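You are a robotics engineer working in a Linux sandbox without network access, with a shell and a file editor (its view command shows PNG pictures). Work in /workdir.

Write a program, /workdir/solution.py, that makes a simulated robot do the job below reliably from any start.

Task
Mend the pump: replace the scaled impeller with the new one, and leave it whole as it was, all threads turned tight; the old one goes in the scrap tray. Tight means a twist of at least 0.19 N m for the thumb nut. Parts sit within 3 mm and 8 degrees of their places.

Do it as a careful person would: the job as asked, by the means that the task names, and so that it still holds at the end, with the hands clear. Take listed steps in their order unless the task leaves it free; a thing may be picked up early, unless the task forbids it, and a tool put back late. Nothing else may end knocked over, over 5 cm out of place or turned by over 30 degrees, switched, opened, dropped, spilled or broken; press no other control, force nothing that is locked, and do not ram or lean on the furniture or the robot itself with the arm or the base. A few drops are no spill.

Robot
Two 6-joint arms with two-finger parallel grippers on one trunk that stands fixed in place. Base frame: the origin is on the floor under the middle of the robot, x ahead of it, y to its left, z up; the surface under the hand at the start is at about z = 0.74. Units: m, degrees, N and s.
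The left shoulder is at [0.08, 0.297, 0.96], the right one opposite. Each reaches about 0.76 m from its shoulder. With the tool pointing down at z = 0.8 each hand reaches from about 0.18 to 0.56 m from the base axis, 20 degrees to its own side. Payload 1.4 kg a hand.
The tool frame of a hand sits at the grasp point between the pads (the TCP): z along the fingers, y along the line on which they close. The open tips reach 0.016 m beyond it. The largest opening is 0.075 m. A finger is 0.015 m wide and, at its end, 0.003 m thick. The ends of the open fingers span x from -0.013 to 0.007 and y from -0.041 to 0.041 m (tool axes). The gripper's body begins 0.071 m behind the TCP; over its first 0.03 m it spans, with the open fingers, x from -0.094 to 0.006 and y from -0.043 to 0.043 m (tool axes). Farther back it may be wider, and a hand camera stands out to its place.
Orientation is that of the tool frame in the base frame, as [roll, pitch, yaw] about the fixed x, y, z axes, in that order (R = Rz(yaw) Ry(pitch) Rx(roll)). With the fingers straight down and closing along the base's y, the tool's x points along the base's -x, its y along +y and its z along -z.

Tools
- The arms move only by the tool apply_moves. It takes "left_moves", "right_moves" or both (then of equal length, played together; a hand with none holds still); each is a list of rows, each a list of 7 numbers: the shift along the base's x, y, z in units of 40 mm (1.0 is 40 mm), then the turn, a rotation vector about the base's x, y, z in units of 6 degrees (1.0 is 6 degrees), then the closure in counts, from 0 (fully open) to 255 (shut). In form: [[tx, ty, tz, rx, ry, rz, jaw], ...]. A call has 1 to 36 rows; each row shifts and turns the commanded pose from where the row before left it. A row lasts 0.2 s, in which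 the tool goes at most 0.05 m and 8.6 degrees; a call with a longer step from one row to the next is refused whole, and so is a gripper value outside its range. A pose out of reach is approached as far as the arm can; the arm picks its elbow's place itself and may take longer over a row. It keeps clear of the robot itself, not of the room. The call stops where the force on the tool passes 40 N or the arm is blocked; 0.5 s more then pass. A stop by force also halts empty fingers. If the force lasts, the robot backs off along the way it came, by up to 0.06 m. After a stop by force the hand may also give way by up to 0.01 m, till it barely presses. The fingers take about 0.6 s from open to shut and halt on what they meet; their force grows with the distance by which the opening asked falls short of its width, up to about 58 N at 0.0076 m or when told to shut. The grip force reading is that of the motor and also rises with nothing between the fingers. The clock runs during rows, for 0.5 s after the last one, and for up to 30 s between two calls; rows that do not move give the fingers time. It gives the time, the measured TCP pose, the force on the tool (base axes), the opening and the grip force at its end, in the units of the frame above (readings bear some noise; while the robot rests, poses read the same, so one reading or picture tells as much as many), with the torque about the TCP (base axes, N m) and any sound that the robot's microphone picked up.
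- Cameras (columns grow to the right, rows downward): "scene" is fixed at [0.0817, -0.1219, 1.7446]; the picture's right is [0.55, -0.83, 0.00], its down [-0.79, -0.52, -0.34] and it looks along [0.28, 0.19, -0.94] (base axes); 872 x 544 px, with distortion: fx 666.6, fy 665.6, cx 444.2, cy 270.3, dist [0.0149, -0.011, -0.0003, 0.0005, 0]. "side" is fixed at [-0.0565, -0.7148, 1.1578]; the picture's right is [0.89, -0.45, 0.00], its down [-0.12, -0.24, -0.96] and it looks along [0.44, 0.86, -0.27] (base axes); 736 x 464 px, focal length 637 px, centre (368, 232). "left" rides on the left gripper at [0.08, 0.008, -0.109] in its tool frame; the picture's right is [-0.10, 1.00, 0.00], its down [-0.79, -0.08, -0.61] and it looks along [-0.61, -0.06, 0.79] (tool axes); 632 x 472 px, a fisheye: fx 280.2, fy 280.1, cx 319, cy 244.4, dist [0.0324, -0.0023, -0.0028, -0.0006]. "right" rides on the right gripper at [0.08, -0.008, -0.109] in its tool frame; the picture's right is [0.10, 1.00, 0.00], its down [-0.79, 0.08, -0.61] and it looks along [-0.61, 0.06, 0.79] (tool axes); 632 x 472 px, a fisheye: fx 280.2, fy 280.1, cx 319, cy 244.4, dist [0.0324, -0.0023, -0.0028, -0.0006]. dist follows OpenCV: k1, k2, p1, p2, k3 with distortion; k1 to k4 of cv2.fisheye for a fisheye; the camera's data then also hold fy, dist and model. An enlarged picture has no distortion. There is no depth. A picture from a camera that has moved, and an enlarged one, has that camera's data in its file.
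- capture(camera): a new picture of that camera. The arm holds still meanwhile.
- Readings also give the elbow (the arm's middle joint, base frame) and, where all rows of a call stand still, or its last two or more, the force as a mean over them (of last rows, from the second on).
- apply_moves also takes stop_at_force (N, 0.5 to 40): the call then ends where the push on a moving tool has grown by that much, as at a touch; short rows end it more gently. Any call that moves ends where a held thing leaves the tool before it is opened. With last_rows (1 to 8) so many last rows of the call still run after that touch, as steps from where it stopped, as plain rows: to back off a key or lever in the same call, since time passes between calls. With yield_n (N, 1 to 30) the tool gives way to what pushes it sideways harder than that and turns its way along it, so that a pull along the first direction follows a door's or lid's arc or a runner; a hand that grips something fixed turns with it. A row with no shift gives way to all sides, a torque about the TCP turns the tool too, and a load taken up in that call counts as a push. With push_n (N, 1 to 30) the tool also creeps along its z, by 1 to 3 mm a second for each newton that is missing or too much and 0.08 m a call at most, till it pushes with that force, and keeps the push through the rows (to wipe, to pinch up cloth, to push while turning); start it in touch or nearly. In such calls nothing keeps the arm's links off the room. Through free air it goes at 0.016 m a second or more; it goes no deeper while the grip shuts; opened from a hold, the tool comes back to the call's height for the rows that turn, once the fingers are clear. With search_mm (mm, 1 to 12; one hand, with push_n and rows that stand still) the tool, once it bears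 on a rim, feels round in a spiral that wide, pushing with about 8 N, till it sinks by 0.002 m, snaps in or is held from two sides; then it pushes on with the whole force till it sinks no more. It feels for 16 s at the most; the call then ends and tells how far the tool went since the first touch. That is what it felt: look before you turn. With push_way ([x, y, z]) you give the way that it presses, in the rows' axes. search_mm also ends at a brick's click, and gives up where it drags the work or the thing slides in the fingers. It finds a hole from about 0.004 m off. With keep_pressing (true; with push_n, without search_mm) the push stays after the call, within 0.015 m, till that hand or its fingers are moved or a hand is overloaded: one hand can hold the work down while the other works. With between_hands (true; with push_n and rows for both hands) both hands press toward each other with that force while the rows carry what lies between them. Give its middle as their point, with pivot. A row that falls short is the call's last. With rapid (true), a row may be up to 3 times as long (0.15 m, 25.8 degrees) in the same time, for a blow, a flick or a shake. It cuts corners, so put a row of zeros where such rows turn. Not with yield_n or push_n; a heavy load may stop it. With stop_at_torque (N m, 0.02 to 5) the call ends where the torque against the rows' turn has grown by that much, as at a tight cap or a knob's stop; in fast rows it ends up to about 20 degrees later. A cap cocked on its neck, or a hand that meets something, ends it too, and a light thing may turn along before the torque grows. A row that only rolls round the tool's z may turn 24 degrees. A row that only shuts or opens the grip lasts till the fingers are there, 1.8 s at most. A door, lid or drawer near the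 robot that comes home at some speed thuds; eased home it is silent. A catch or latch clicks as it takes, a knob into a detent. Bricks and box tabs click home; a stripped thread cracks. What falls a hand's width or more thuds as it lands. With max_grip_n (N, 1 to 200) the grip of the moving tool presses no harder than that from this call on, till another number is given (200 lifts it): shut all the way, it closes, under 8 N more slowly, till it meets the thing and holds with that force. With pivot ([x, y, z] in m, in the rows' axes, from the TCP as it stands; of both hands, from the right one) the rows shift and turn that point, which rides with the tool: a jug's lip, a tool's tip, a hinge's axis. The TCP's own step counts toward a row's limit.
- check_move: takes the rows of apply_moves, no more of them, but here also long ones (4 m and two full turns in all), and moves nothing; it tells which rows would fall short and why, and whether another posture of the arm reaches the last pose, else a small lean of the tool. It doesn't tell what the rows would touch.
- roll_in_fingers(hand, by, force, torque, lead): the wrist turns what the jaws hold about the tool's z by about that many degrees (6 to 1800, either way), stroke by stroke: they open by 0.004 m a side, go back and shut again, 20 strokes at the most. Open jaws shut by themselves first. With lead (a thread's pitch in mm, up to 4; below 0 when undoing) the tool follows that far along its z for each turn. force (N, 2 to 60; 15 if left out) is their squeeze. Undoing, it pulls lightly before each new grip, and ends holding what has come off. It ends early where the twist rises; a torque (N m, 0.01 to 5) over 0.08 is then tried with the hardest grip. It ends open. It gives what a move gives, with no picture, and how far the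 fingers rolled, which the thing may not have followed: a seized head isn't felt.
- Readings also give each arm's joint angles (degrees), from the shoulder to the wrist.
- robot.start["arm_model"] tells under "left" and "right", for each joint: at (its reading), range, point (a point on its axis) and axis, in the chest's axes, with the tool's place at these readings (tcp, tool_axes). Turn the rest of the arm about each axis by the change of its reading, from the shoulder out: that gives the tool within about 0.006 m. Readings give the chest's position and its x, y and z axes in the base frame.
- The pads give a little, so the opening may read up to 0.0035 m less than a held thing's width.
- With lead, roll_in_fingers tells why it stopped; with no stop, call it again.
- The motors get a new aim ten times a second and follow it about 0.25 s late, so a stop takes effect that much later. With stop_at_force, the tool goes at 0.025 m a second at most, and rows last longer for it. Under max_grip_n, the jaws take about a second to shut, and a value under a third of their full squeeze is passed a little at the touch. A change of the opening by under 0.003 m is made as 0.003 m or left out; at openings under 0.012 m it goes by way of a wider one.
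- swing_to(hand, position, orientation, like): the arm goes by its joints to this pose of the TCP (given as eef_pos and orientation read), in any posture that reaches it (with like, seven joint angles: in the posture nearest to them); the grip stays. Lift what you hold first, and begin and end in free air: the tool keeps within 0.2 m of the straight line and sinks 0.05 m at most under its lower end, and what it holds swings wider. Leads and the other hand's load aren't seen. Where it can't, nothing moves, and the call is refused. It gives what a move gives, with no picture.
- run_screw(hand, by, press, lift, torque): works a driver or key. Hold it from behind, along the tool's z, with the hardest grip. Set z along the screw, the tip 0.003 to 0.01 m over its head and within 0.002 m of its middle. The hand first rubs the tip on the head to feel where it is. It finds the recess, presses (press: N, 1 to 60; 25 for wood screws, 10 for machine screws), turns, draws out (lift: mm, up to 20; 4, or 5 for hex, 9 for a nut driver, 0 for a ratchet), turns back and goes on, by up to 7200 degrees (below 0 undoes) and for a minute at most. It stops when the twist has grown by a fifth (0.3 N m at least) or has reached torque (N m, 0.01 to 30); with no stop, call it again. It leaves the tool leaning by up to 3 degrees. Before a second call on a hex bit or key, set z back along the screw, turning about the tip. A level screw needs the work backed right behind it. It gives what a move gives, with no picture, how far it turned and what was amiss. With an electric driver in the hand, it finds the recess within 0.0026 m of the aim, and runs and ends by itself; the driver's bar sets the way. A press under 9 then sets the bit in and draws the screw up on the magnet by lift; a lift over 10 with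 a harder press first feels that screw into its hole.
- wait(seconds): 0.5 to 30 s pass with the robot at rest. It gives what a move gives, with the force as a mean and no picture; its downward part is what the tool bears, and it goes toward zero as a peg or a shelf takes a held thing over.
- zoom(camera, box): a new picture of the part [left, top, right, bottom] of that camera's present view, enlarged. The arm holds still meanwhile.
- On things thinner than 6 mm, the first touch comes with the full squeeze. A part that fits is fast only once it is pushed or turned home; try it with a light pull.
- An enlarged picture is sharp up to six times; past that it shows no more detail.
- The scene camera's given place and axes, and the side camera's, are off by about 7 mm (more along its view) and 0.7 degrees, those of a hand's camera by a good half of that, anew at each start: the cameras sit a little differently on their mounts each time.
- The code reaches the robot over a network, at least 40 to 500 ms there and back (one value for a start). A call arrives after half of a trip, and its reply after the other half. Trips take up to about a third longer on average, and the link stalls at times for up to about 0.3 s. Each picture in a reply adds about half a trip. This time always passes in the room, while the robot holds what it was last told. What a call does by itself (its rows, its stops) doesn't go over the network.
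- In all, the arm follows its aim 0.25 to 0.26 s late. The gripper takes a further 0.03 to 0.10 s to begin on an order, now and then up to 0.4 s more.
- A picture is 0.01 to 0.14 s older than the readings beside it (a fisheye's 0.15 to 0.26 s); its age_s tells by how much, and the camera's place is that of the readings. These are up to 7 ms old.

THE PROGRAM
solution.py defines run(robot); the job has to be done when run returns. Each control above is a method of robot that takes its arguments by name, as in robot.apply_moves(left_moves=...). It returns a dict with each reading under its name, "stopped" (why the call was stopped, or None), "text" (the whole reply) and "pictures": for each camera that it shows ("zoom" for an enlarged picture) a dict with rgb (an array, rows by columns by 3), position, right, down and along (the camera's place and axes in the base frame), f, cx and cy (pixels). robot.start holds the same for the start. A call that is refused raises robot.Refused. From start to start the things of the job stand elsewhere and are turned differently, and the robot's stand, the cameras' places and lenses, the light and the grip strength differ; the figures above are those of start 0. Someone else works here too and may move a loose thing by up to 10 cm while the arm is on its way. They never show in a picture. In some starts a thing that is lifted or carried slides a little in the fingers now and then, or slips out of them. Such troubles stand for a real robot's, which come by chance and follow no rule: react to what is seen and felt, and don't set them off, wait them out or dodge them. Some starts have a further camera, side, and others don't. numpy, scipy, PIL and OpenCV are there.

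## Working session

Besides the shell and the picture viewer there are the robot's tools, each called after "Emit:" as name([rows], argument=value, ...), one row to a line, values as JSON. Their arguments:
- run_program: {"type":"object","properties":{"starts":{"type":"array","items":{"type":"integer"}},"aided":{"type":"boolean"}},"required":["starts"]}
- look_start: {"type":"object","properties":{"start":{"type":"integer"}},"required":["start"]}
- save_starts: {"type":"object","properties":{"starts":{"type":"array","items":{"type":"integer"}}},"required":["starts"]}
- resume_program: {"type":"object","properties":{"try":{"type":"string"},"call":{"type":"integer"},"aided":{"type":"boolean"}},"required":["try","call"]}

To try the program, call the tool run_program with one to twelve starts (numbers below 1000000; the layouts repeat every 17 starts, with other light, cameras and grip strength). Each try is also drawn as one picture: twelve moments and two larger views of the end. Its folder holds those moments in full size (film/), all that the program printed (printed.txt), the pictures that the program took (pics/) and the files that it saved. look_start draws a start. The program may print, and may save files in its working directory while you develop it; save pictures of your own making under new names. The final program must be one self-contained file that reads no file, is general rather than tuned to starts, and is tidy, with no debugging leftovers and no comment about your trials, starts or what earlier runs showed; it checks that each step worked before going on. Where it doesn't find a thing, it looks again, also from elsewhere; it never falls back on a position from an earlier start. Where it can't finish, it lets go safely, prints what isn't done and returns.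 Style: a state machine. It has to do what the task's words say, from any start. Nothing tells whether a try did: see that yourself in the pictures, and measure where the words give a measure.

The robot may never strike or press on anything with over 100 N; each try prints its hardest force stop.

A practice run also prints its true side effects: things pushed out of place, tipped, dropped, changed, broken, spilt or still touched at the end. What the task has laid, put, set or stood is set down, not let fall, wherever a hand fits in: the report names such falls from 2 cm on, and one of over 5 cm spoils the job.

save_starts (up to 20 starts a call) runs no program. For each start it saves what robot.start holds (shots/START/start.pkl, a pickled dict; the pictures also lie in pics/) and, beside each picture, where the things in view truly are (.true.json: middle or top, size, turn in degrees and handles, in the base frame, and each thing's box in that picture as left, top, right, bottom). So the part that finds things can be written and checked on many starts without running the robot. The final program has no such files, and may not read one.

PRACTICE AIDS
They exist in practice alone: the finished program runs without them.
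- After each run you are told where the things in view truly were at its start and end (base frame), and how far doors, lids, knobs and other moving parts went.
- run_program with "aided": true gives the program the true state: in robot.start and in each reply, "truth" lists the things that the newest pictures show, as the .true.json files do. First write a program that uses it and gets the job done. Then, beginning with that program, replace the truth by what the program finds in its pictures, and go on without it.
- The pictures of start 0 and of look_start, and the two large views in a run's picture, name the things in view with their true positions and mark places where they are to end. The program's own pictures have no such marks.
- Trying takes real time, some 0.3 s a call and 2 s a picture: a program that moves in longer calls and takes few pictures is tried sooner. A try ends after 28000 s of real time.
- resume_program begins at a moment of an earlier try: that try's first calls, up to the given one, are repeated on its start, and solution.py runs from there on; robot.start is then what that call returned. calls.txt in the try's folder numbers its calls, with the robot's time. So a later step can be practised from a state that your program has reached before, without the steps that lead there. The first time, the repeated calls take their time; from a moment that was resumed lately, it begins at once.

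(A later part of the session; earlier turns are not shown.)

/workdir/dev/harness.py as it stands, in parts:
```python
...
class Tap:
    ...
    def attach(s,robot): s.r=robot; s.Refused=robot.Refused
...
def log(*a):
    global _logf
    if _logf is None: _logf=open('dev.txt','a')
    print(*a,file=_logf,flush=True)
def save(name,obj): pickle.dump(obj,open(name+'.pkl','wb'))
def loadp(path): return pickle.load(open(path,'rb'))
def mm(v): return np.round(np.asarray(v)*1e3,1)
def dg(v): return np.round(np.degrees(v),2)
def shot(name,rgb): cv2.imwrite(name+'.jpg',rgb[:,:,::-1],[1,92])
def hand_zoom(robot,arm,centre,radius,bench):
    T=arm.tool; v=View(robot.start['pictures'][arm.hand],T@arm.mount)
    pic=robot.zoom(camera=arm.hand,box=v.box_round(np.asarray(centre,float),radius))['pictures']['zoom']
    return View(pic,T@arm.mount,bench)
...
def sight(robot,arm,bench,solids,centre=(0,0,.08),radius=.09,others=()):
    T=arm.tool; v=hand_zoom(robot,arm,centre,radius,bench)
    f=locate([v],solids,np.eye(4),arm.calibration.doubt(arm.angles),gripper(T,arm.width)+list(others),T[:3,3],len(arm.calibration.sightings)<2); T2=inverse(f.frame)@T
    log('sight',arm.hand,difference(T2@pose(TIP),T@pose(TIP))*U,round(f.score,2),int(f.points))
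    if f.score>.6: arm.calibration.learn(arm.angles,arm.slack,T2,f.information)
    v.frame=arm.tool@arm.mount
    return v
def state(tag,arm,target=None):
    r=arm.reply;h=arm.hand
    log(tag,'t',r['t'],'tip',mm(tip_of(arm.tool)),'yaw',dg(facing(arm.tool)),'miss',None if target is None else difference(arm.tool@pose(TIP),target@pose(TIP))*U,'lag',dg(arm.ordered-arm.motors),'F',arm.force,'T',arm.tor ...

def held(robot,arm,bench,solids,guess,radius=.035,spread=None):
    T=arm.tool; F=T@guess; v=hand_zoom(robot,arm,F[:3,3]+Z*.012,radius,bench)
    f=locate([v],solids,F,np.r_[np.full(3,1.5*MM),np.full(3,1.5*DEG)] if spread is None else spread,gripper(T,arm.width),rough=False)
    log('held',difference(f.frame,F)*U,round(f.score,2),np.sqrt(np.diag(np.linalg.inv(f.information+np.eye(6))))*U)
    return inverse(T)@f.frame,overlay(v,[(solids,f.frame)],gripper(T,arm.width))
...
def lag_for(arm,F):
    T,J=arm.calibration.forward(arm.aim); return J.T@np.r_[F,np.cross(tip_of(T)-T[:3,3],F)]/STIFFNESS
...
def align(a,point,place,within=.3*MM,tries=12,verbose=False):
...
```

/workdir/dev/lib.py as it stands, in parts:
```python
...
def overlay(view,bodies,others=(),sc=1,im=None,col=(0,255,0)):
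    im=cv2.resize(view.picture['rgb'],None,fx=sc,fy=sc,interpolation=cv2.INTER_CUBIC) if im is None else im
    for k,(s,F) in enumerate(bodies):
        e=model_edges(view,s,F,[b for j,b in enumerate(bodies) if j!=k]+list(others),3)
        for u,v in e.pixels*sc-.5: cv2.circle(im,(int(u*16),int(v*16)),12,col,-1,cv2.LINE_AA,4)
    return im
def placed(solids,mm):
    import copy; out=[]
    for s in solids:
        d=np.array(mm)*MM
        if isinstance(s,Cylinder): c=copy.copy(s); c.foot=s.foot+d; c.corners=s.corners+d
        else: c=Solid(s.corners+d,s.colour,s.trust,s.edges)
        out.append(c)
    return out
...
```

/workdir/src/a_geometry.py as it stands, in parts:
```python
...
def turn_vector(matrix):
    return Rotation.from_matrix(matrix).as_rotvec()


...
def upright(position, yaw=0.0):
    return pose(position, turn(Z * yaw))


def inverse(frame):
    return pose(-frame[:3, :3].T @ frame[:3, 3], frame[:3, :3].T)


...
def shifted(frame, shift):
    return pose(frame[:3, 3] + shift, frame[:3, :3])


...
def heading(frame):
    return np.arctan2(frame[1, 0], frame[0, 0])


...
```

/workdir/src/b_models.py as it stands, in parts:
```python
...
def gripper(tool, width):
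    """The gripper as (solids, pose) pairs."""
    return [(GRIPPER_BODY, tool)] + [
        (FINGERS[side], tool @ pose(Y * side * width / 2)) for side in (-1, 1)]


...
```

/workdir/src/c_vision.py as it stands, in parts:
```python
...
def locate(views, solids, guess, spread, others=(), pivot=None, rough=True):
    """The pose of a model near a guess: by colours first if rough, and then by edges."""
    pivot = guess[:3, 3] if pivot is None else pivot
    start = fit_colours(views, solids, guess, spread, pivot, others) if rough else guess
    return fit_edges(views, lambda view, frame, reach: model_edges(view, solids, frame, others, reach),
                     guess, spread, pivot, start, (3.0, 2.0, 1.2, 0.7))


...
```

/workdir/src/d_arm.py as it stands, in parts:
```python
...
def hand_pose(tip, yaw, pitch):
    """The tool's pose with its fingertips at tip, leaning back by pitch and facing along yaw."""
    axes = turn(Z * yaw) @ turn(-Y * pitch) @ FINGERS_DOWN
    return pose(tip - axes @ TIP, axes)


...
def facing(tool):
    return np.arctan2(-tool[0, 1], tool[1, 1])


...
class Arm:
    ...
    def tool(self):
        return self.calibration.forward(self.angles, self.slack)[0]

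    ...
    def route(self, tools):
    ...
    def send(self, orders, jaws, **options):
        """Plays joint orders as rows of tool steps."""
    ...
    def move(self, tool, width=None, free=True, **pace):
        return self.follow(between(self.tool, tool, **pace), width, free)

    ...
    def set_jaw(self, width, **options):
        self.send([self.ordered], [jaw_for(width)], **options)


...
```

```bash
cd /workdir; cat src/d_arm.py; cat dev/harness.py
```

```text
# ---------------------------------------------------------------- the arms

JOINTS = [0, 1, 3, 4, 5, 6]
FINGERS_DOWN = np.diag([-1.0, 1.0, -1.0])
LINK_MASSES = np.array([1.4, 1.0, 0.45, 0.4, 0.7])
FRICTION = np.array([0.40, 0.70, 0.35, 0.25, 0.50, 0.50]) * DEG    # how far a joint trails its order
STIFFNESS = np.array([80.0, 80.0, 80.0, 10.0, 10.0, 10.0])         # N m per radian
PLAY = 0.15 * DEG                                                  # backlash of the first joint
STRAIGHT_ELBOW = 14 * DEG

# What the readings get wrong: the base's pose, the joints' zeros, their sag per N m,
# the tool's pose, and the true size of the first joint's backlash.
ERROR_MEAN = np.r_[np.zeros(12), np.array([0, 0.02, 0.05, 0.25, 0.35, 0]) * DEG, np.zeros(7)]
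ERROR_SPREAD = np.r_[
    np.array([15, 15, 4]) * MM, np.array([0.5, 0.5, 1.0]) * DEG,
    np.array([0.6, 0.8, 0.8, 3.0, 1.5, 3.0]) * DEG,
    np.array([0.01, 0.03, 0.08, 0.15, 0.2, 0.01]) * DEG,
    np.full(3, 0.5 * MM), np.full(3, 0.25 * DEG), 0.05 * DEG]
ERROR_LEFT_OVER = np.r_[np.full(3, 0.4 * MM), np.full(3, 0.1 * DEG)]


def hand_pose(tip, yaw, pitch):
    """The tool's pose with its fingertips at tip, leaning back by pitch and facing along yaw."""
    axes = turn(Z * yaw) @ turn(-Y * pitch) @ FINGERS_DOWN
    return pose(tip - axes @ TIP, axes)


def tip_of(tool):
    return apply(tool, TIP)


def facing(tool):
    return np.arctan2(-tool[0, 1], tool[1, 1])


def between(start, end, step=25 * MM, angle=6.5 * DEG):
    """Evenly spaced tool poses that take the fingertips straight from start to end."""
    change = difference(end @ pose(TIP), start @ pose(TIP))
    count = int(max(1, np.ceil(norm(change[:3]) / step), np.ceil(norm(change[3:]) / angle)))
    return [nudged(start @ pose(TIP), change * k / count) @ pose(-TIP) for k in range(1, count + 1)]


def read_pose(reply, hand):
    axes = Rotation.from_euler("xyz", reply[f"{hand}_orientation"], degrees=True).as_matrix()
    return pose(reply[f"{hand}_eef_pos"], axes)


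def solve(forward, target, angles):
    """Joint angles near the given ones for which forward gives the target, or None."""
    for _ in range(30):
        tool, jacobian = forward(angles)
        miss = difference(target, tool)
        if np.abs(miss).max() < 2e-5:
            return angles
        step = np.linalg.solve(jacobian.T @ jacobian + 1e-6 * np.eye(6), jacobian.T @ miss)
        angles = angles + step * min(1, 0.4 / np.abs(step).max())
    return None


class Chain:
    """An arm's geometry as the robot states it, in the base frame."""

    def __init__(self, start, hand):
        model = start["arm_model"][hand]
        chest = pose(start["chest position"], np.transpose(start["chest axes"]))
        self.zero = np.radians(model["at"])[JOINTS]
        self.limits = np.radians(model["range"])[JOINTS]
        self.limits[2, 0] = STRAIGHT_ELBOW
        self.points = apply(chest, model["point"])[JOINTS]
        self.axes = unit(np.array(model["axis"])[JOINTS]) @ chest[:3, :3].T
        self.tool = chest @ pose(model["tcp"], Rotation.from_matrix(np.transpose(model["tool_axes"])).as_matrix())

    def joints(self, angles):
        """The tool's pose, and a point on each joint's axis and that axis."""
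        axes, origin = np.eye(3), np.zeros(3)
        points, directions = np.empty((6, 3)), np.empty((6, 3))
        for k in range(6):
            points[k], directions[k] = axes @ self.points[k] + origin, axes @ self.axes[k]
            axes = axes @ turn(self.axes[k] * (angles[k] - self.zero[k]))
            origin = points[k] - axes @ self.points[k]
        return pose(origin, axes) @ self.tool, points, directions

    def forward(self, angles):
        tool, points, directions = self.joints(angles)
        return tool, np.vstack([np.cross(directions, tool[:3, 3] - points).T, directions.T])

    def weight_torques(self, angles):
        tool, points, directions = self.joints(angles)
        centres = np.array([points[1:3].mean(axis=0), points[2:4].mean(axis=0), points[3], points[4],
                            apply(tool, (-0.045, 0, -0.11))])
        carried = np.triu(np.ones((6, 5)), -1) * LINK_MASSES
        levers = carried @ centres - carried.sum(axis=1)[:, None] * points
        return (directions * np.cross(levers, -9.81 * Z)).sum(axis=1)

    def room(self, angles):
        """How far the nearest joint is from its end."""
        return min((angles - self.limits[:, 0]).min(), (self.limits[:, 1] - angles).min())


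class Calibration:
    """Where the tool truly is in the pump's frame, learnt from the hand camera's sightings."""

    def __init__(self, chain, base):
        self.chain, self.base = chain, base
        self.errors, self.covariance = ERROR_MEAN.copy(), np.diag(ERROR_SPREAD ** 2)
        self.sightings = []
        self.latest = None

    def model(self, angles, slack=0.0):
        """The tool's pose, its Jacobian, and its slopes with respect to the errors."""
        errors, torques = self.errors, self.chain.weight_torques(angles)
        true = angles + errors[6:12] + errors[12:18] * torques + np.eye(6)[0] * errors[24] * slack
        tool, jacobian = self.chain.forward(true)
        base = nudged(np.eye(4), errors[:6]) @ self.base
        tool = base @ tool @ nudged(np.eye(4), errors[18:24])
        jacobian = np.kron(np.eye(2), base[:3, :3]) @ jacobian
        by_base = np.eye(6)
        by_base[:3, 3:] = np.cross(np.eye(3), tool[:3, 3]).T
        slopes = np.hstack([by_base, jacobian, jacobian * torques,
                            np.kron(np.eye(2), tool[:3, :3]), jacobian[:, :1] * slack])
        return tool, jacobian, slopes

    def forward(self, angles, slack=0.0):
        """The model, corrected near the latest sighting by what that one left unexplained."""
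        tool, jacobian, _ = self.model(angles, slack)
        if self.latest is not None:
            seen_at, left_over = self.latest
            tool = nudged(tool, left_over * np.exp(-0.5 * (norm(angles - seen_at) / (15 * DEG)) ** 2))
        return tool, jacobian

    def doubt(self, angles):
        slopes = self.model(angles)[2]
        return slopes @ self.covariance @ slopes.T + np.diag((3 * ERROR_LEFT_OVER) ** 2)

    def learn(self, angles, slack, tool, information):
        noise = np.linalg.inv(information + np.eye(6)) + np.diag(ERROR_LEFT_OVER ** 2)
        fresh = [s for s in self.sightings if norm(s[0] - angles) > 2 * DEG]
        self.sightings = fresh[-39:] + [(angles, slack, tool, np.linalg.inv(noise))]
        for _ in range(3):
            normal = np.diag(1 / ERROR_SPREAD ** 2)
            pull = normal @ (ERROR_MEAN - self.errors)
            for seen_at, seen_slack, seen, weight in self.sightings:
                expected, _, slopes = self.model(seen_at, seen_slack)
                miss = difference(seen, expected)
                weight = weight / (1 + miss @ weight @ miss / 60) if len(self.sightings) > 3 else weight
                normal, pull = normal + slopes.T @ weight @ slopes, pull + slopes.T @ weight @ miss
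            self.errors = self.errors + np.linalg.solve(normal, pull)
        self.covariance = np.linalg.inv(normal)
        trusted = np.linalg.solve(information + np.diag(1 / (2 * ERROR_LEFT_OVER) ** 2), information)
        self.latest = angles, trusted @ difference(tool, self.model(angles, slack)[0])


class OutOfReach(Exception):
    pass


class Arm:
    """Moves one arm in the pump's frame, allowing for its friction and its false readings."""

    def __init__(self, robot, hand, base):
        start = robot.start
        self.robot, self.hand = robot, hand
        self.chain = Chain(start, hand)
        self.calibration = Calibration(self.chain, base)
        self.mount = inverse(read_pose(start, hand)) @ camera_pose(start["pictures"][hand])
        self.link = np.radians(start[f"{hand}_joint angles"][0])
        self.read(start)
        self.order = read_pose(start, hand)
        self.ordered, self.aim = self.motors.copy(), self.angles.copy()
        self.way, self.bias = np.zeros(6), np.zeros(6)
        self.jaw = 0.0

    def read(self, reply):
        self.reply = reply
        coarse = np.radians(reply[f"{self.hand}_joint angles"])[JOINTS]
        tool, jacobian = self.chain.forward(coarse)
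        weighted = jacobian.T / np.repeat([0.06 * MM, 0.04 * DEG], 3) ** 2
        self.motors = coarse + np.linalg.solve(weighted @ jacobian + np.eye(6) / (0.04 * DEG) ** 2,
                                               weighted @ difference(read_pose(reply, self.hand), tool))
        self.link = np.clip(self.link, self.motors[0] - PLAY, self.motors[0] + PLAY)
        self.slack = (self.link - self.motors[0]) / PLAY
        self.angles = np.r_[self.link, self.motors[1:]]
        self.width = reply[f"{self.hand}_width"]

    @property
    def tool(self):
        return self.calibration.forward(self.angles, self.slack)[0]

    @property
    def force(self):
        force = self.reply.get(f"{self.hand}_mean force", self.reply[f"{self.hand}_force"])
        return self.calibration.base[:3, :3] @ force

    @property
    def torque(self):
        return self.calibration.base[:3, :3] @ self.reply[f"{self.hand}_wrist_torque"]

    def reach(self, tool, near=None):
        """Joint angles for a tool pose, or None if it is out of reach."""
        angles = solve(self.calibration.forward, tool, self.aim if near is None else near)
        return angles if angles is not None and self.chain.room(angles) > 2 * DEG else None

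    def route(self, tools):
        angles, path = self.aim, []
        for tool in tools:
            angles = self.reach(tool, angles)
            if angles is None:
                raise OutOfReach
            path.append(angles)
        return path

    def send(self, orders, jaws, **options):
        """Plays joint orders as rows of tool steps."""
        rows = []
        for angles, jaw in zip(orders, jaws):
            end = self.chain.forward(angles)[0]
            step = difference(end, self.order)
            size = max(norm(step[:3]) / 0.048, norm(step[3:]) / (8.4 * DEG))
            count = int(size / (3 if options.get("rapid") else 1)) + 1
            rows += [[*map(float, step / count / np.repeat([0.04, 6 * DEG], 3)), float(jaw)]] * count
            self.order, self.ordered, self.jaw = end, angles, jaw
        for first in range(0, len(rows), 36):
            self.read(self.robot.apply_moves(**{f"{self.hand}_moves": rows[first:first + 36]}, **options))
            if self.reply["stopped"]:
                self.order = read_pose(self.reply, self.hand)
                self.ordered, self.aim, self.way = self.motors.copy(), self.angles.copy(), np.zeros(6)
                return False
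        return True

    def orders_for(self, path):
        """Orders that lead each joint along the path, ahead of it by its friction."""
        orders = []
        for angles in path:
            moves = np.abs(angles - self.aim) > 0.04 * DEG
            self.way = np.where(moves, np.sign(angles - self.aim), self.way)
            self.aim = np.where(moves, angles, self.aim)
            self.link = self.aim[0] if moves[0] else self.link
            orders.append(self.aim + self.bias + self.way * FRICTION)
        return orders

    def follow(self, tools, width=None, free=True):
        """Passes through tool poses. In free air, what is left over teaches the joints' bias."""
        start, jaw = self.angles, self.jaw if width is None else jaw_for(width)
        path = self.route(tools)
        arrived = self.send(self.orders_for(path), [jaw] * len(path))
        if arrived and free:
            moved = np.abs(self.angles - start) > 1 * DEG
            self.bias = self.bias + 0.5 * moved * (self.aim - self.angles)
        return arrived

    def move(self, tool, width=None, free=True, **pace):
        return self.follow(between(self.tool, tool, **pace), width, free)

    def settle(self, tool, point=TIP, within=0.5 * MM, angle=0.6 * DEG, tries=8):
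        """Creeps up on a pose until a point that rides with the tool is close to its place."""
        target = self.route([tool])[0]
        for _ in range(tries):
            miss = difference(tool @ pose(point), self.tool @ pose(point))
            if norm(miss[:3]) < within and norm(miss[3:]) < angle:
                return True
            left = target - self.angles
            moves = np.abs(left) > np.array([0.03, 0.03, 0.04, 0.06, 0.08, 0.2]) * DEG
            onward = np.sign(left) == self.way
            order = np.where(onward, self.ordered + 0.8 * left,
                             target + self.bias + 0.7 * np.sign(left) * FRICTION)
            self.way = np.where(moves, np.sign(left), self.way)
            self.aim = target
            self.send([np.where(moves, order, self.ordered)], [self.jaw])
        return False

    def set_jaw(self, width, **options):
        self.send([self.ordered], [jaw_for(width)], **options)


def jaw_for(width):
    return float(np.clip(255 * (1 - width / WIDEST), 0, 255))

from lib import *
class Tap:
    """counts and logs calls; picklable"""
    def __init__(s,robot): s.r=robot; s.start=robot.start; s.calls=0; s.log=[]; s.Refused=robot.Refused; s.t=0
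    def __getstate__(s): return dict(start=s.start,calls=s.calls,log=[],t=s.t)
    def __setstate__(s,d): s.__dict__.update(d)
    def attach(s,robot): s.r=robot; s.Refused=robot.Refused
    def __getattr__(s,name):
        if name.startswith('_') or name=='r': raise AttributeError(name)
        def call(**kw):
            rep=getattr(s.r,name)(**kw); s.calls+=1; s.t=rep.get('t',s.t)
            s.log.append((s.calls,name,kw,{k:v for k,v in rep.items() if k!='pictures'}))
            return rep
        return call
_logf=None
def log(*a):
    global _logf
    if _logf is None: _logf=open('dev.txt','a')
    print(*a,file=_logf,flush=True)
def save(name,obj): pickle.dump(obj,open(name+'.pkl','wb'))
def loadp(path): return pickle.load(open(path,'rb'))
def mm(v): return np.round(np.asarray(v)*1e3,1)
def dg(v): return np.round(np.degrees(v),2)
def shot(name,rgb): cv2.imwrite(name+'.jpg',rgb[:,:,::-1],[1,92])
def hand_zoom(robot,arm,centre,radius,bench):
    T=arm.tool; v=View(robot.start['pictures'][arm.hand],T@arm.mount)
    pic=robot.zoom(camera=arm.hand,box=v.box_round(np.asarray(centre,float),radius))['pictures']['zoom']
    return View(pic,T@arm.mount,bench)
def fingers(robot,arm,bench):
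    vs=[];ws=[]
    for w in (75*MM,22*MM):
        arm.set_jaw(w); ws.append(arm.width)
        vs.append(View(robot.zoom(camera=arm.hand,box=[225,170,415,360])['pictures']['zoom'],arm.mount,bench))
    f=locate_fingers(vs,ws); log('fingers',arm.hand,round(f.score,2),difference(inverse(f.frame)@arm.mount,arm.mount)*U)
    arm.mount=inverse(f.frame)@arm.mount
def sight(robot,arm,bench,solids,centre=(0,0,.08),radius=.09,others=()):
    T=arm.tool; v=hand_zoom(robot,arm,centre,radius,bench)
    f=locate([v],solids,np.eye(4),arm.calibration.doubt(arm.angles),gripper(T,arm.width)+list(others),T[:3,3],len(arm.calibration.sightings)<2); T2=inverse(f.frame)@T
    log('sight',arm.hand,difference(T2@pose(TIP),T@pose(TIP))*U,round(f.score,2),int(f.points))
    if f.score>.6: arm.calibration.learn(arm.angles,arm.slack,T2,f.information)
    v.frame=arm.tool@arm.mount
    return v
def state(tag,arm,target=None):
    r=arm.reply;h=arm.hand
    log(tag,'t',r['t'],'tip',mm(tip_of(arm.tool)),'yaw',dg(facing(arm.tool)),'miss',None if target is None else difference(arm.tool@pose(TIP),target@pose(TIP))*U,'lag',dg(arm.ordered-arm.motors),'F',arm.force,'T',arm.torque,'w',mm(arm.width),'g',r[h+'_grasp_force'],r['stopped'] or '')

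def held(robot,arm,bench,solids,guess,radius=.035,spread=None):
    T=arm.tool; F=T@guess; v=hand_zoom(robot,arm,F[:3,3]+Z*.012,radius,bench)
    f=locate([v],solids,F,np.r_[np.full(3,1.5*MM),np.full(3,1.5*DEG)] if spread is None else spread,gripper(T,arm.width),rough=False)
    log('held',difference(f.frame,F)*U,round(f.score,2),np.sqrt(np.diag(np.linalg.inv(f.information+np.eye(6))))*U)
    return inverse(T)@f.frame,overlay(v,[(solids,f.frame)],gripper(T,arm.width))
def best_turn(v,solids,F,others,period=90*DEG,step=4*DEG):
    def support(G):
        e=model_edges(v,solids,G,others,5); miss,w=e.match(e.points,.6*MM*v.pixels_per_metre(G[:3,3])); return (w*e.trust).sum()/e.trust.sum()
    c=[F@upright((0,0,0),a) for a in np.arange(-period/2,period/2,step)]; s=[support(G) for G in c]
    return c[int(np.argmax(s))],np.round(s,2)
def lag_for(arm,F):
    T,J=arm.calibration.forward(arm.aim); return J.T@np.r_[F,np.cross(tip_of(T)-T[:3,3],F)]/STIFFNESS
def point_slopes(a,point):
    T,J=a.calibration.forward(a.angles,a.slack); p=apply(T,point); return p,J[:3]+np.cross(J[3:].T,p-T[:3,3]).T
def align(a,point,place,within=.3*MM,tries=12,verbose=False):
    for k in range(tries):
        p,J=point_slopes(a,point); left=np.zeros(6); left[[1,3,4]]=np.linalg.solve(J[:,[1,3,4]],place-p)
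        off=np.abs(left)*norm(J.T)*(np.arange(6)>2); moves=off>within
        if verbose: log('   ',dg(left),mm(off[3:5]),dg(a.ordered-a.motors))
        if norm(off)<1.3*within or not moves.any(): return k,left
        way=np.sign(left); step=left+way*np.where(way==a.way,0,1.3*FRICTION)
        a.way=np.where(moves,way,a.way); a.aim=np.where(moves,a.angles+left,a.aim)
        a.send([a.ordered+moves*step],[a.jaw])
    return tries,left
```

```bash
cd /workdir; cat solution.py; cat dev/lib.py dev/sh.py dev/r1.py; ls runs; ls runs/018_start0
```

```text
import sys; sys.path.insert(0,'/workdir/dev')
from harness import *
def run(real):
    robot,A,B,c=loadp('/workdir/runs/017_start0/ck1.pkl'); robot.attach(real)
    try:
        a=A['left']; b=A['right']; IMP=impeller('white'); OPEN=STAND+placed(IMP,(0,0,SEAT))
        def azi(p,sg=1): return np.arctan2(c[1]+p[1]-.3*sg,.4+p[0])
        def hp(p,pitch=15,yaw=0,sg=1): p=np.array(p)*MM; return hand_pose(p,azi(p,sg)+yaw*DEG,pitch*DEG)
        def where(tag): P=a.tool@H; log(tag,'t',a.reply['t'],mm(P[:3,3]),dg(turn_vector(P[:3,:3])),'lag',dg(a.ordered-a.motors),'F',a.force,'T',a.torque,a.reply['stopped'] or '')
        def pick(solids,F,z,w,rad):
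            p=F[:3,3]/MM; a.move(hp((p[0],p[1],160)),w*MM); a.move(hp(p+(0,0,z+40))); v=hand_zoom(robot,a,F[:3,3]+Z*.01,rad,B['left'])
            f=locate([v],solids,F,np.r_[4*MM,4*MM,1*MM,.3*DEG,.3*DEG,3*DEG],gripper(a.tool,a.width)); F=f.frame; log('part',round(f.score,2),mm(F[:3,3]),dg(heading(F)))
            T=hp(F[:3,3]/MM+(0,0,z)); a.move(T); state('at',a,T); a.set_jaw(0); state('shut',a,T); H=inverse(a.tool)@F; H[1,3]=-(H[:3,:3]@(Z*z*MM))[1]
            a.move(shifted(a.tool,Z*.02)); H,im=held(robot,a,B['left'],solids,H,rad); return H
        H=pick(HOUSING,upright([-.186,.006,0],-17*DEG),41,44,.08)
        a.move(shifted(a.tool,Z*.125))
        def part(p,yaw=0): return upright(np.array(p)*MM,yaw)@inverse(H)
        a.move(part((0,0,145))); sight(robot,a,B['left'],OPEN,others=[(HOUSING,a.tool@H)]); H,im=held(robot,a,B['left'],HOUSING,H,.08)
        for k in range(4):
            t=np.r_[0,0,126]
            a.move(part(t+(0,0,18))); a.move(part(t+(0,0,4))); v=sight(robot,a,B['left'],OPEN,others=[(HOUSING,a.tool@H)])
            shot('a',overlay(v,[(OPEN,np.eye(4)),(HOUSING,a.tool@H)],gripper(a.tool,a.width)))
            n,left=align(a,H[:3,3],t*MM); where('aligned')
            a.send([a.ordered+np.eye(6)[1]*(left[1]+1.0*DEG)],[255]); where(f'peck {n}'); a.aim=a.angles.copy()
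            if (a.tool@H)[2,3]<.1235: break
        for z in (115,105,95,88,84,80):
            a.move(part((0,0,z)),free=False); where(f'z{z}')
        for f in (4,8,12,16,20):
            a.aim=a.route([part((0,0,80))])[0]
            a.send([a.aim+a.bias+lag_for(a,-Z*f)]*2,[255]*2); where(f'push {f}')
        a.send([a.aim+a.bias]*2,[255]*2); where('relax')
        a.set_jaw(44*MM); a.move(shifted(a.tool,Z*.045))
        CLOSED=STAND+placed(HOUSING,(0,0,DECK)); sight(robot,a,B['left'],CLOSED)
        H=pick(NUT,upright([-.132,.072,0]),5.5,36,.035); H=inverse(a.tool)@upright((a.tool@H)[:3,3],facing(a.tool)-azi((0,-.054)))
        a.move(shifted(a.tool,Z*.13)); a.move(part((0,-54,145)))
        sight(robot,a,B['left'],CLOSED,others=[(NUT,a.tool@H)]); H,im=held(robot,a,B['left'],NUT,H)
        log('calls',robot.calls); save('ck1',(robot,A,B,c,H))
        for k in range(4):
            t=np.r_[0,-54,126]
            a.move(part(t+(0,0,18))); a.move(part(t+(0,0,4))); v=sight(robot,a,B['left'],CLOSED,others=[(NUT,a.tool@H)])
            shot('b',overlay(v,[(CLOSED,np.eye(4)),(NUT,a.tool@H)],gripper(a.tool,a.width)))
            n,left=align(a,H[:3,3],t*MM); where('aligned')
            a.send([a.ordered+np.eye(6)[1]*(left[1]+1.0*DEG)],[255]); where(f'peck {n}'); a.aim=a.angles.copy()
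            if (a.tool@H)[2,3]<.1245: break
        for f in (3,6):
            a.aim=a.route([part((0,-54,122))])[0]
            a.send([a.aim+a.bias+lag_for(a,-Z*f)]*2,[255]*2); where(f'push {f}')
        shot('c',hand_zoom(robot,b,(0,-.054,.125),.03,B['right']).picture['rgb'])
        log('calls',robot.calls); save('ck2',(robot,A,B,c,H))
    finally: save('calls',robot.log)
import sys,glob,os,pickle,time
sys.path.insert(0,'/workdir/dev')
for _f in sorted(glob.glob('/workdir/src/[a-z]_*.py')): exec(compile(open(_f).read(),_f,'exec'))
from cam import sheet, load
np.set_printoptions(precision=2,suppress=True,linewidth=200)
U=np.array([1e3]*3+[180/np.pi]*3)
def overlay(view,bodies,others=(),sc=1,im=None,col=(0,255,0)):
    im=cv2.resize(view.picture['rgb'],None,fx=sc,fy=sc,interpolation=cv2.INTER_CUBIC) if im is None else im
    for k,(s,F) in enumerate(bodies):
        e=model_edges(view,s,F,[b for j,b in enumerate(bodies) if j!=k]+list(others),3)
        for u,v in e.pixels*sc-.5: cv2.circle(im,(int(u*16),int(v*16)),12,col,-1,cv2.LINE_AA,4)
    return im
def placed(solids,mm):
    import copy; out=[]
    for s in solids:
        d=np.array(mm)*MM
        if isinstance(s,Cylinder): c=copy.copy(s); c.foot=s.foot+d; c.corners=s.corners+d
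        else: c=Solid(s.corners+d,s.colour,s.trust,s.edges)
        out.append(c)
    return out
WHOLE=STAND+placed(HOUSING,(0,0,DECK))+placed(NUT,(0,54,DECK+POST))+placed(NUT,(0,-54,DECK+POST))
GRID=np.array([(x,y,.74) for x in np.linspace(.22,.56,30) for y in np.linspace(-.4,.4,60)])
def benches(start): return {c:View(p,camera_pose(p)).bench_colour(GRID) for c,p in start['pictures'].items() if c!='side'}
import sys; sys.path.insert(0,'/workdir/dev')
from cam import *
cols,size=int(sys.argv[1]),int(sys.argv[2])
ims=[cv2.imread(f)[:,:,::-1] for f in sys.argv[3:]]
sheet([cv2.resize(i,(size,int(size*i.shape[0]/i.shape[1])),interpolation=cv2.INTER_AREA) for i in ims],cols,'/tmp/s.png')
from lib import *
S=pickle.load(open('/workdir/shots/0/start.pkl','rb'))
ch={h:Chain(S,h) for h in('left','right')}
def ik(h,T):
    c=ch[h]; sh=c.points[0]
    az=np.arctan2(T[1,3]-sh[1],T[0,3]-sh[0])
    best=None
    for q6 in (0,):
        q0=np.array([-az,50*DEG,60*DEG,50*DEG,90*DEG,wrap(facing(T)-az)*-1*0])
        q=solve(c.forward,T,q0)
        if q is None:
            q0[5]=wrap(facing(T)-az); q=solve(c.forward,T,q0)
        if q is None:
            q0[5]=-wrap(facing(T)-az); q=solve(c.forward,T,q0)
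    return q if q is not None and c.room(q)>3*DEG else None
if __name__=='__main__':
  for dy in (0.149,0.095,0.041,-0.005,-0.059,-0.109):
    h='left'
    az=np.degrees(np.arctan2(dy-.3,0.46-.06))
    print('y',dy,'az',round(az),'dist',round(np.hypot(dy-.3,.4),3))
    for pitch in (0,10,20,30):
        s=''
        for yaw in range(-130,131,10):
            q=ik(h,hand_pose(np.array([.46,dy,.861]),(az+yaw)*DEG,pitch*DEG))
            s+='  .' if q is None else '%3d'%min(99,np.degrees(q[2]))
        print('  p',pitch,s)
002_start0
003_start0
004_start0
005_start0
005_start1
005_start3
005_start8
006_start2
006_start3
006_start5
006_start9
007_start0
008_start0
009_start0
010_start0
011_start0
012_start0
013_start0
014_start0
015_start0
016_start0
017_start0
018_start0
a.jpg
b.jpg
c.jpg
calls.pkl
calls.txt
ck1.pkl
ck2.pkl
dev.txt
film
film.png
pics
printed.txt
solution.py
```

```bash
cd /workdir; cat > solution.py <<'EOF'
import sys; sys.path.insert(0,'/workdir/dev')
from harness import *
def run(real):
    robot,A,B,c,H=loadp('/workdir/runs/018_start0/ck2.pkl'); robot.attach(real)
    try:
        a=A['left']; b=A['right']; CLOSED=STAND+placed(HOUSING,(0,0,DECK))
        def azi(p,sg=1): return np.arctan2(c[1]+p[1]-.3*sg,.4+p[0])
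        def hp(p,pitch=15,yaw=0,sg=1): p=np.array(p)*MM; return hand_pose(p,azi(p,sg)+yaw*DEG,pitch*DEG)
        def where(tag): P=a.tool@H; log(tag,'t',a.reply['t'],mm(P[:3,3]),dg(turn_vector(P[:3,:3])),'lag',dg(a.ordered-a.motors),'F',a.force,'T',a.torque,a.reply['stopped'] or '')
        def pick(solids,F,z,w,rad):
            p=F[:3,3]/MM; a.move(hp((p[0],p[1],160)),w*MM); a.move(hp(p+(0,0,z+40))); v=hand_zoom(robot,a,F[:3,3]+Z*.01,rad,B['left'])
            f=locate([v],solids,F,np.r_[4*MM,4*MM,1*MM,.3*DEG,.3*DEG,3*DEG],gripper(a.tool,a.width)); F=f.frame; log('part',round(f.score,2),mm(F[:3,3]),dg(heading(F)))
            T=hp(F[:3,3]/MM+(0,0,z)); a.move(T); state('at',a,T); a.set_jaw(0); state('shut',a,T); H=inverse(a.tool)@F; H[1,3]=-(H[:3,:3]@(Z*z*MM))[1]
            a.move(shifted(a.tool,Z*.02)); H,im=held(robot,a,B['left'],solids,H,rad); return H
        def part(p,yaw=0): return upright(np.array(p)*MM,yaw)@inverse(H)
        a.move(shifted(a.tool,Z*.04),36*MM)
        H=pick(NUT,upright([-.129,.120,0]),5.5,36,.035); H=inverse(a.tool)@upright((a.tool@H)[:3,3],facing(a.tool)-azi((0,.054))-70*DEG)
        a.move(shifted(a.tool,Z*.13)); a.move(part((0,54,145)))
        state('over',a)
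        sight(robot,a,B['left'],CLOSED,others=[(NUT,a.tool@H)]); H,im=held(robot,a,B['left'],NUT,H); shot('h',im)
        log('calls',robot.calls); save('ck1',(robot,A,B,c,H))
        for k in range(4):
            t=np.r_[0,54,126]
            a.move(part(t+(0,0,18))); a.move(part(t+(0,0,4))); v=sight(robot,a,B['left'],CLOSED,others=[(NUT,a.tool@H)])
            shot('b',overlay(v,[(CLOSED,np.eye(4)),(NUT,a.tool@H)],gripper(a.tool,a.width)))
            n,left=align(a,H[:3,3],t*MM); where('aligned')
            a.send([a.ordered+np.eye(6)[1]*(left[1]+1.0*DEG)],[255]); where(f'peck {n}'); a.aim=a.angles.copy()
            if (a.tool@H)[2,3]<.1245: break
        for f in (3,6):
            a.aim=a.route([part((0,54,122))])[0]
            a.send([a.aim+a.bias+lag_for(a,-Z*f)]*2,[255]*2); where(f'push {f}')
        v=sight(robot,a,B['left'],CLOSED,others=[(NUT,a.tool@H)]); where('seen'); H,im=held(robot,a,B['left'],NUT,H); where('held'); shot('c',im)
        log('calls',robot.calls); save('ck2',(robot,A,B,c,H))
    finally: save('calls',robot.log)
EOF
```

```text
(no output)
```

Emit:
resume_program(try="018_start0", call=461)

```text
start 0: the program ran to its end; ended at 657 s after 22 calls; force stops 0; side effects: pump nut0 is still touched; picture: runs/019_start0/film.png
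truly, at the start (base frame, m): new impeller middle [0.281, -0.008, 0.752], turned 148.0 degrees; pump housing middle [0.446, 0.095, 0.851], turned -90.0 degrees; thumb nut middle [0.46, 0.149, 0.864], turned -90.0 degrees; thumb nut middle [0.46, 0.041, 0.864], turned -90.0 degrees; scaled impeller middle [0.46, 0.095, 0.839], turned -90.0 degrees; pump scrap top [0.46, 0.263, 0.744], turned -92.0 degrees; green plug middle [0.371, -0.249, 0.748], turned 0.0 degrees; blue plug middle [0.327, -0.234, 0.748], turned 0.0 degrees; white plug middle [0.283, -0.269, 0.748], turned 0.0 degrees; red plug middle [0.239, -0.224, 0.748], turned 0.0 degrees; yellow plug middle [0.195, -0.254, 0.748], turned 0.0 degrees; scrap tray middle [0.46, 0.263, 0.752], turned -92.0 degrees; bearing ring middle [0.495, 0.4, 0.746], turned 90.0 degrees; wiring chart middle [0.744, -0.45, 0.873], turned -90.0 degrees; strainer basket middle [0.575, 0.392, 0.767], turned -65.0 degrees; leaflet middle [0.672, 0.006, 0.873], turned -92.0 degrees
truly, at the end (base frame, m): new impeller middle [0.46, 0.095, 0.839], turned -179.0 degrees; pump housing middle [0.446, 0.095, 0.851], turned -90.0 degrees; thumb nut middle [0.46, 0.149, 0.87], turned -5.0 degrees; thumb nut middle [0.419, -0.002, 0.753], turned 155.0 degrees; scaled impeller middle [0.453, 0.265, 0.756], turned -68.0 degrees; pump scrap top [0.46, 0.263, 0.744], turned -92.0 degrees; scrap tray middle [0.46, 0.263, 0.752], turned -92.0 degrees; blue plug middle [0.327, -0.234, 0.748], turned 0.0 degrees; red plug middle [0.239, -0.224, 0.748], turned 0.0 degrees; green plug middle [0.371, -0.249, 0.748], turned 0.0 degrees; white plug middle [0.283, -0.269, 0.748], turned 0.0 degrees; yellow plug middle [0.195, -0.254, 0.748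], turned 0.0 degrees; leaflet middle [0.672, 0.006, 0.873], turned -92.0 degrees; bearing ring middle [0.495, 0.4, 0.746], turned 90.0 degrees; strainer basket middle [0.575, 0.392, 0.767], turned -65.0 degrees; filter cylinder middle [0.665, 0.395, 0.774], turned -90.0 degrees
```

```bash
cd /workdir/runs/019_start0; cat dev.txt; python ../../dev/sh.py 3 480 h.jpg b.jpg c.jpg
```

```text
part 0.94 [-129.7  120.8   -0.6] -0.0
at t 640.1 tip [-132.4  121.3    5.6] yaw -17.94 miss [-2.75  0.5   0.7  -0.16 -0.1  -0.64] lag [-0.48  1.89  0.3  -0.53  0.59 -0.46] F [-0.9 -1.4  4. ] T [-0.07  0.12  0.03] w 35.8 g 0.1 
shut t 641.2 tip [-132.8  122.     4.9] yaw -17.84 miss [-3.07  1.16 -0.    0.04 -0.03 -0.54] lag [-0.43  1.73  0.29 -0.49  0.4  -0.53] F [-0.9  -0.22  2.75] T [ 0.03  0.09 -0.01] w 25.0 g 57.8 
held [-0.59  0.2   0.26  0.16  0.27 -0.  ] 0.93 [ 0.77  0.38  0.61  1.2   0.7  56.19]
over t 647.4 tip [  0.8  53.1 146.6] yaw 49.39 miss None lag [ 0.08  0.82  0.4  -0.09 -0.24  0.24] F [-3.5  2.7 -1.4] T [-0.1   0.01 -0.08] w 24.7 g 57.8 
sight left [ 0.02  0.13 -0.62 -0.06  0.13  0.27] 0.81 567
held [-0.44 -0.31  0.29 -0.26  0.24  0.01] 0.94 [ 0.55  0.52  0.53  0.85  0.89 56.98]
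calls 473
sight left [-0.05  0.16  0.48 -0.01 -0.02  0.11] 0.81 534
aligned t 652.7 [  0.7  54.  129.4] [ 0.53  0.01 -0.1 ] lag [-0.11  0.76  1.35 -1.02 -0.44 -0.73] F [-2.4  0.8  0. ] T [-0.06 -0.01  0.04] 
peck 2 t 653.6 [ -0.7  54.2 121.8] [ 0.88  0.81 -0.17] lag [-0.22  1.31  1.09 -0.68 -0.45 -0.73] F [-4.3  3.5  1.9] T [-0.28 -0.22 -0.04] 
push 3 t 654.7 [ -1.1  53.4 122.5] [ 0.68  0.61 -0.27] lag [-0.35  0.7   2.54 -1.72 -0.9  -0.28] F [ 4.4 -3.4  4.7] T [ 0.15  0.18 -0.04] 
push 6 t 655.8 [ -1.1  53.3 121.6] [ 0.62  0.52 -0.34] lag [-0.35  1.59  2.8  -1.22 -0.93 -0.22] F [ 4.7 -2.8  7.3] T [ 0.11  0.16 -0.01] 
sight left [ 0.41  0.68  0.71  0.1  -0.06  0.05] 0.81 506
seen t 655.8 [ -0.6  54.  122.3] [ 0.71  0.46 -0.31] lag [-0.35  1.59  2.8  -1.22 -0.93 -0.22] F [ 4.7 -2.8  7.3] T [ 0.11  0.16 -0.01] 
held [-0.14 -0.2   0.07 -0.29  0.13  0.01] 0.9 [ 0.57  0.52  0.54  0.97  0.93 57.17]
held t 655.8 [ -0.8  53.8 122.4] [ 0.41  0.59 -0.31] lag [-0.35  1.59  2.8  -1.22 -0.93 -0.22] F [ 4.7 -2.8  7.3] T [ 0.11  0.16 -0.01] 
calls 483
```

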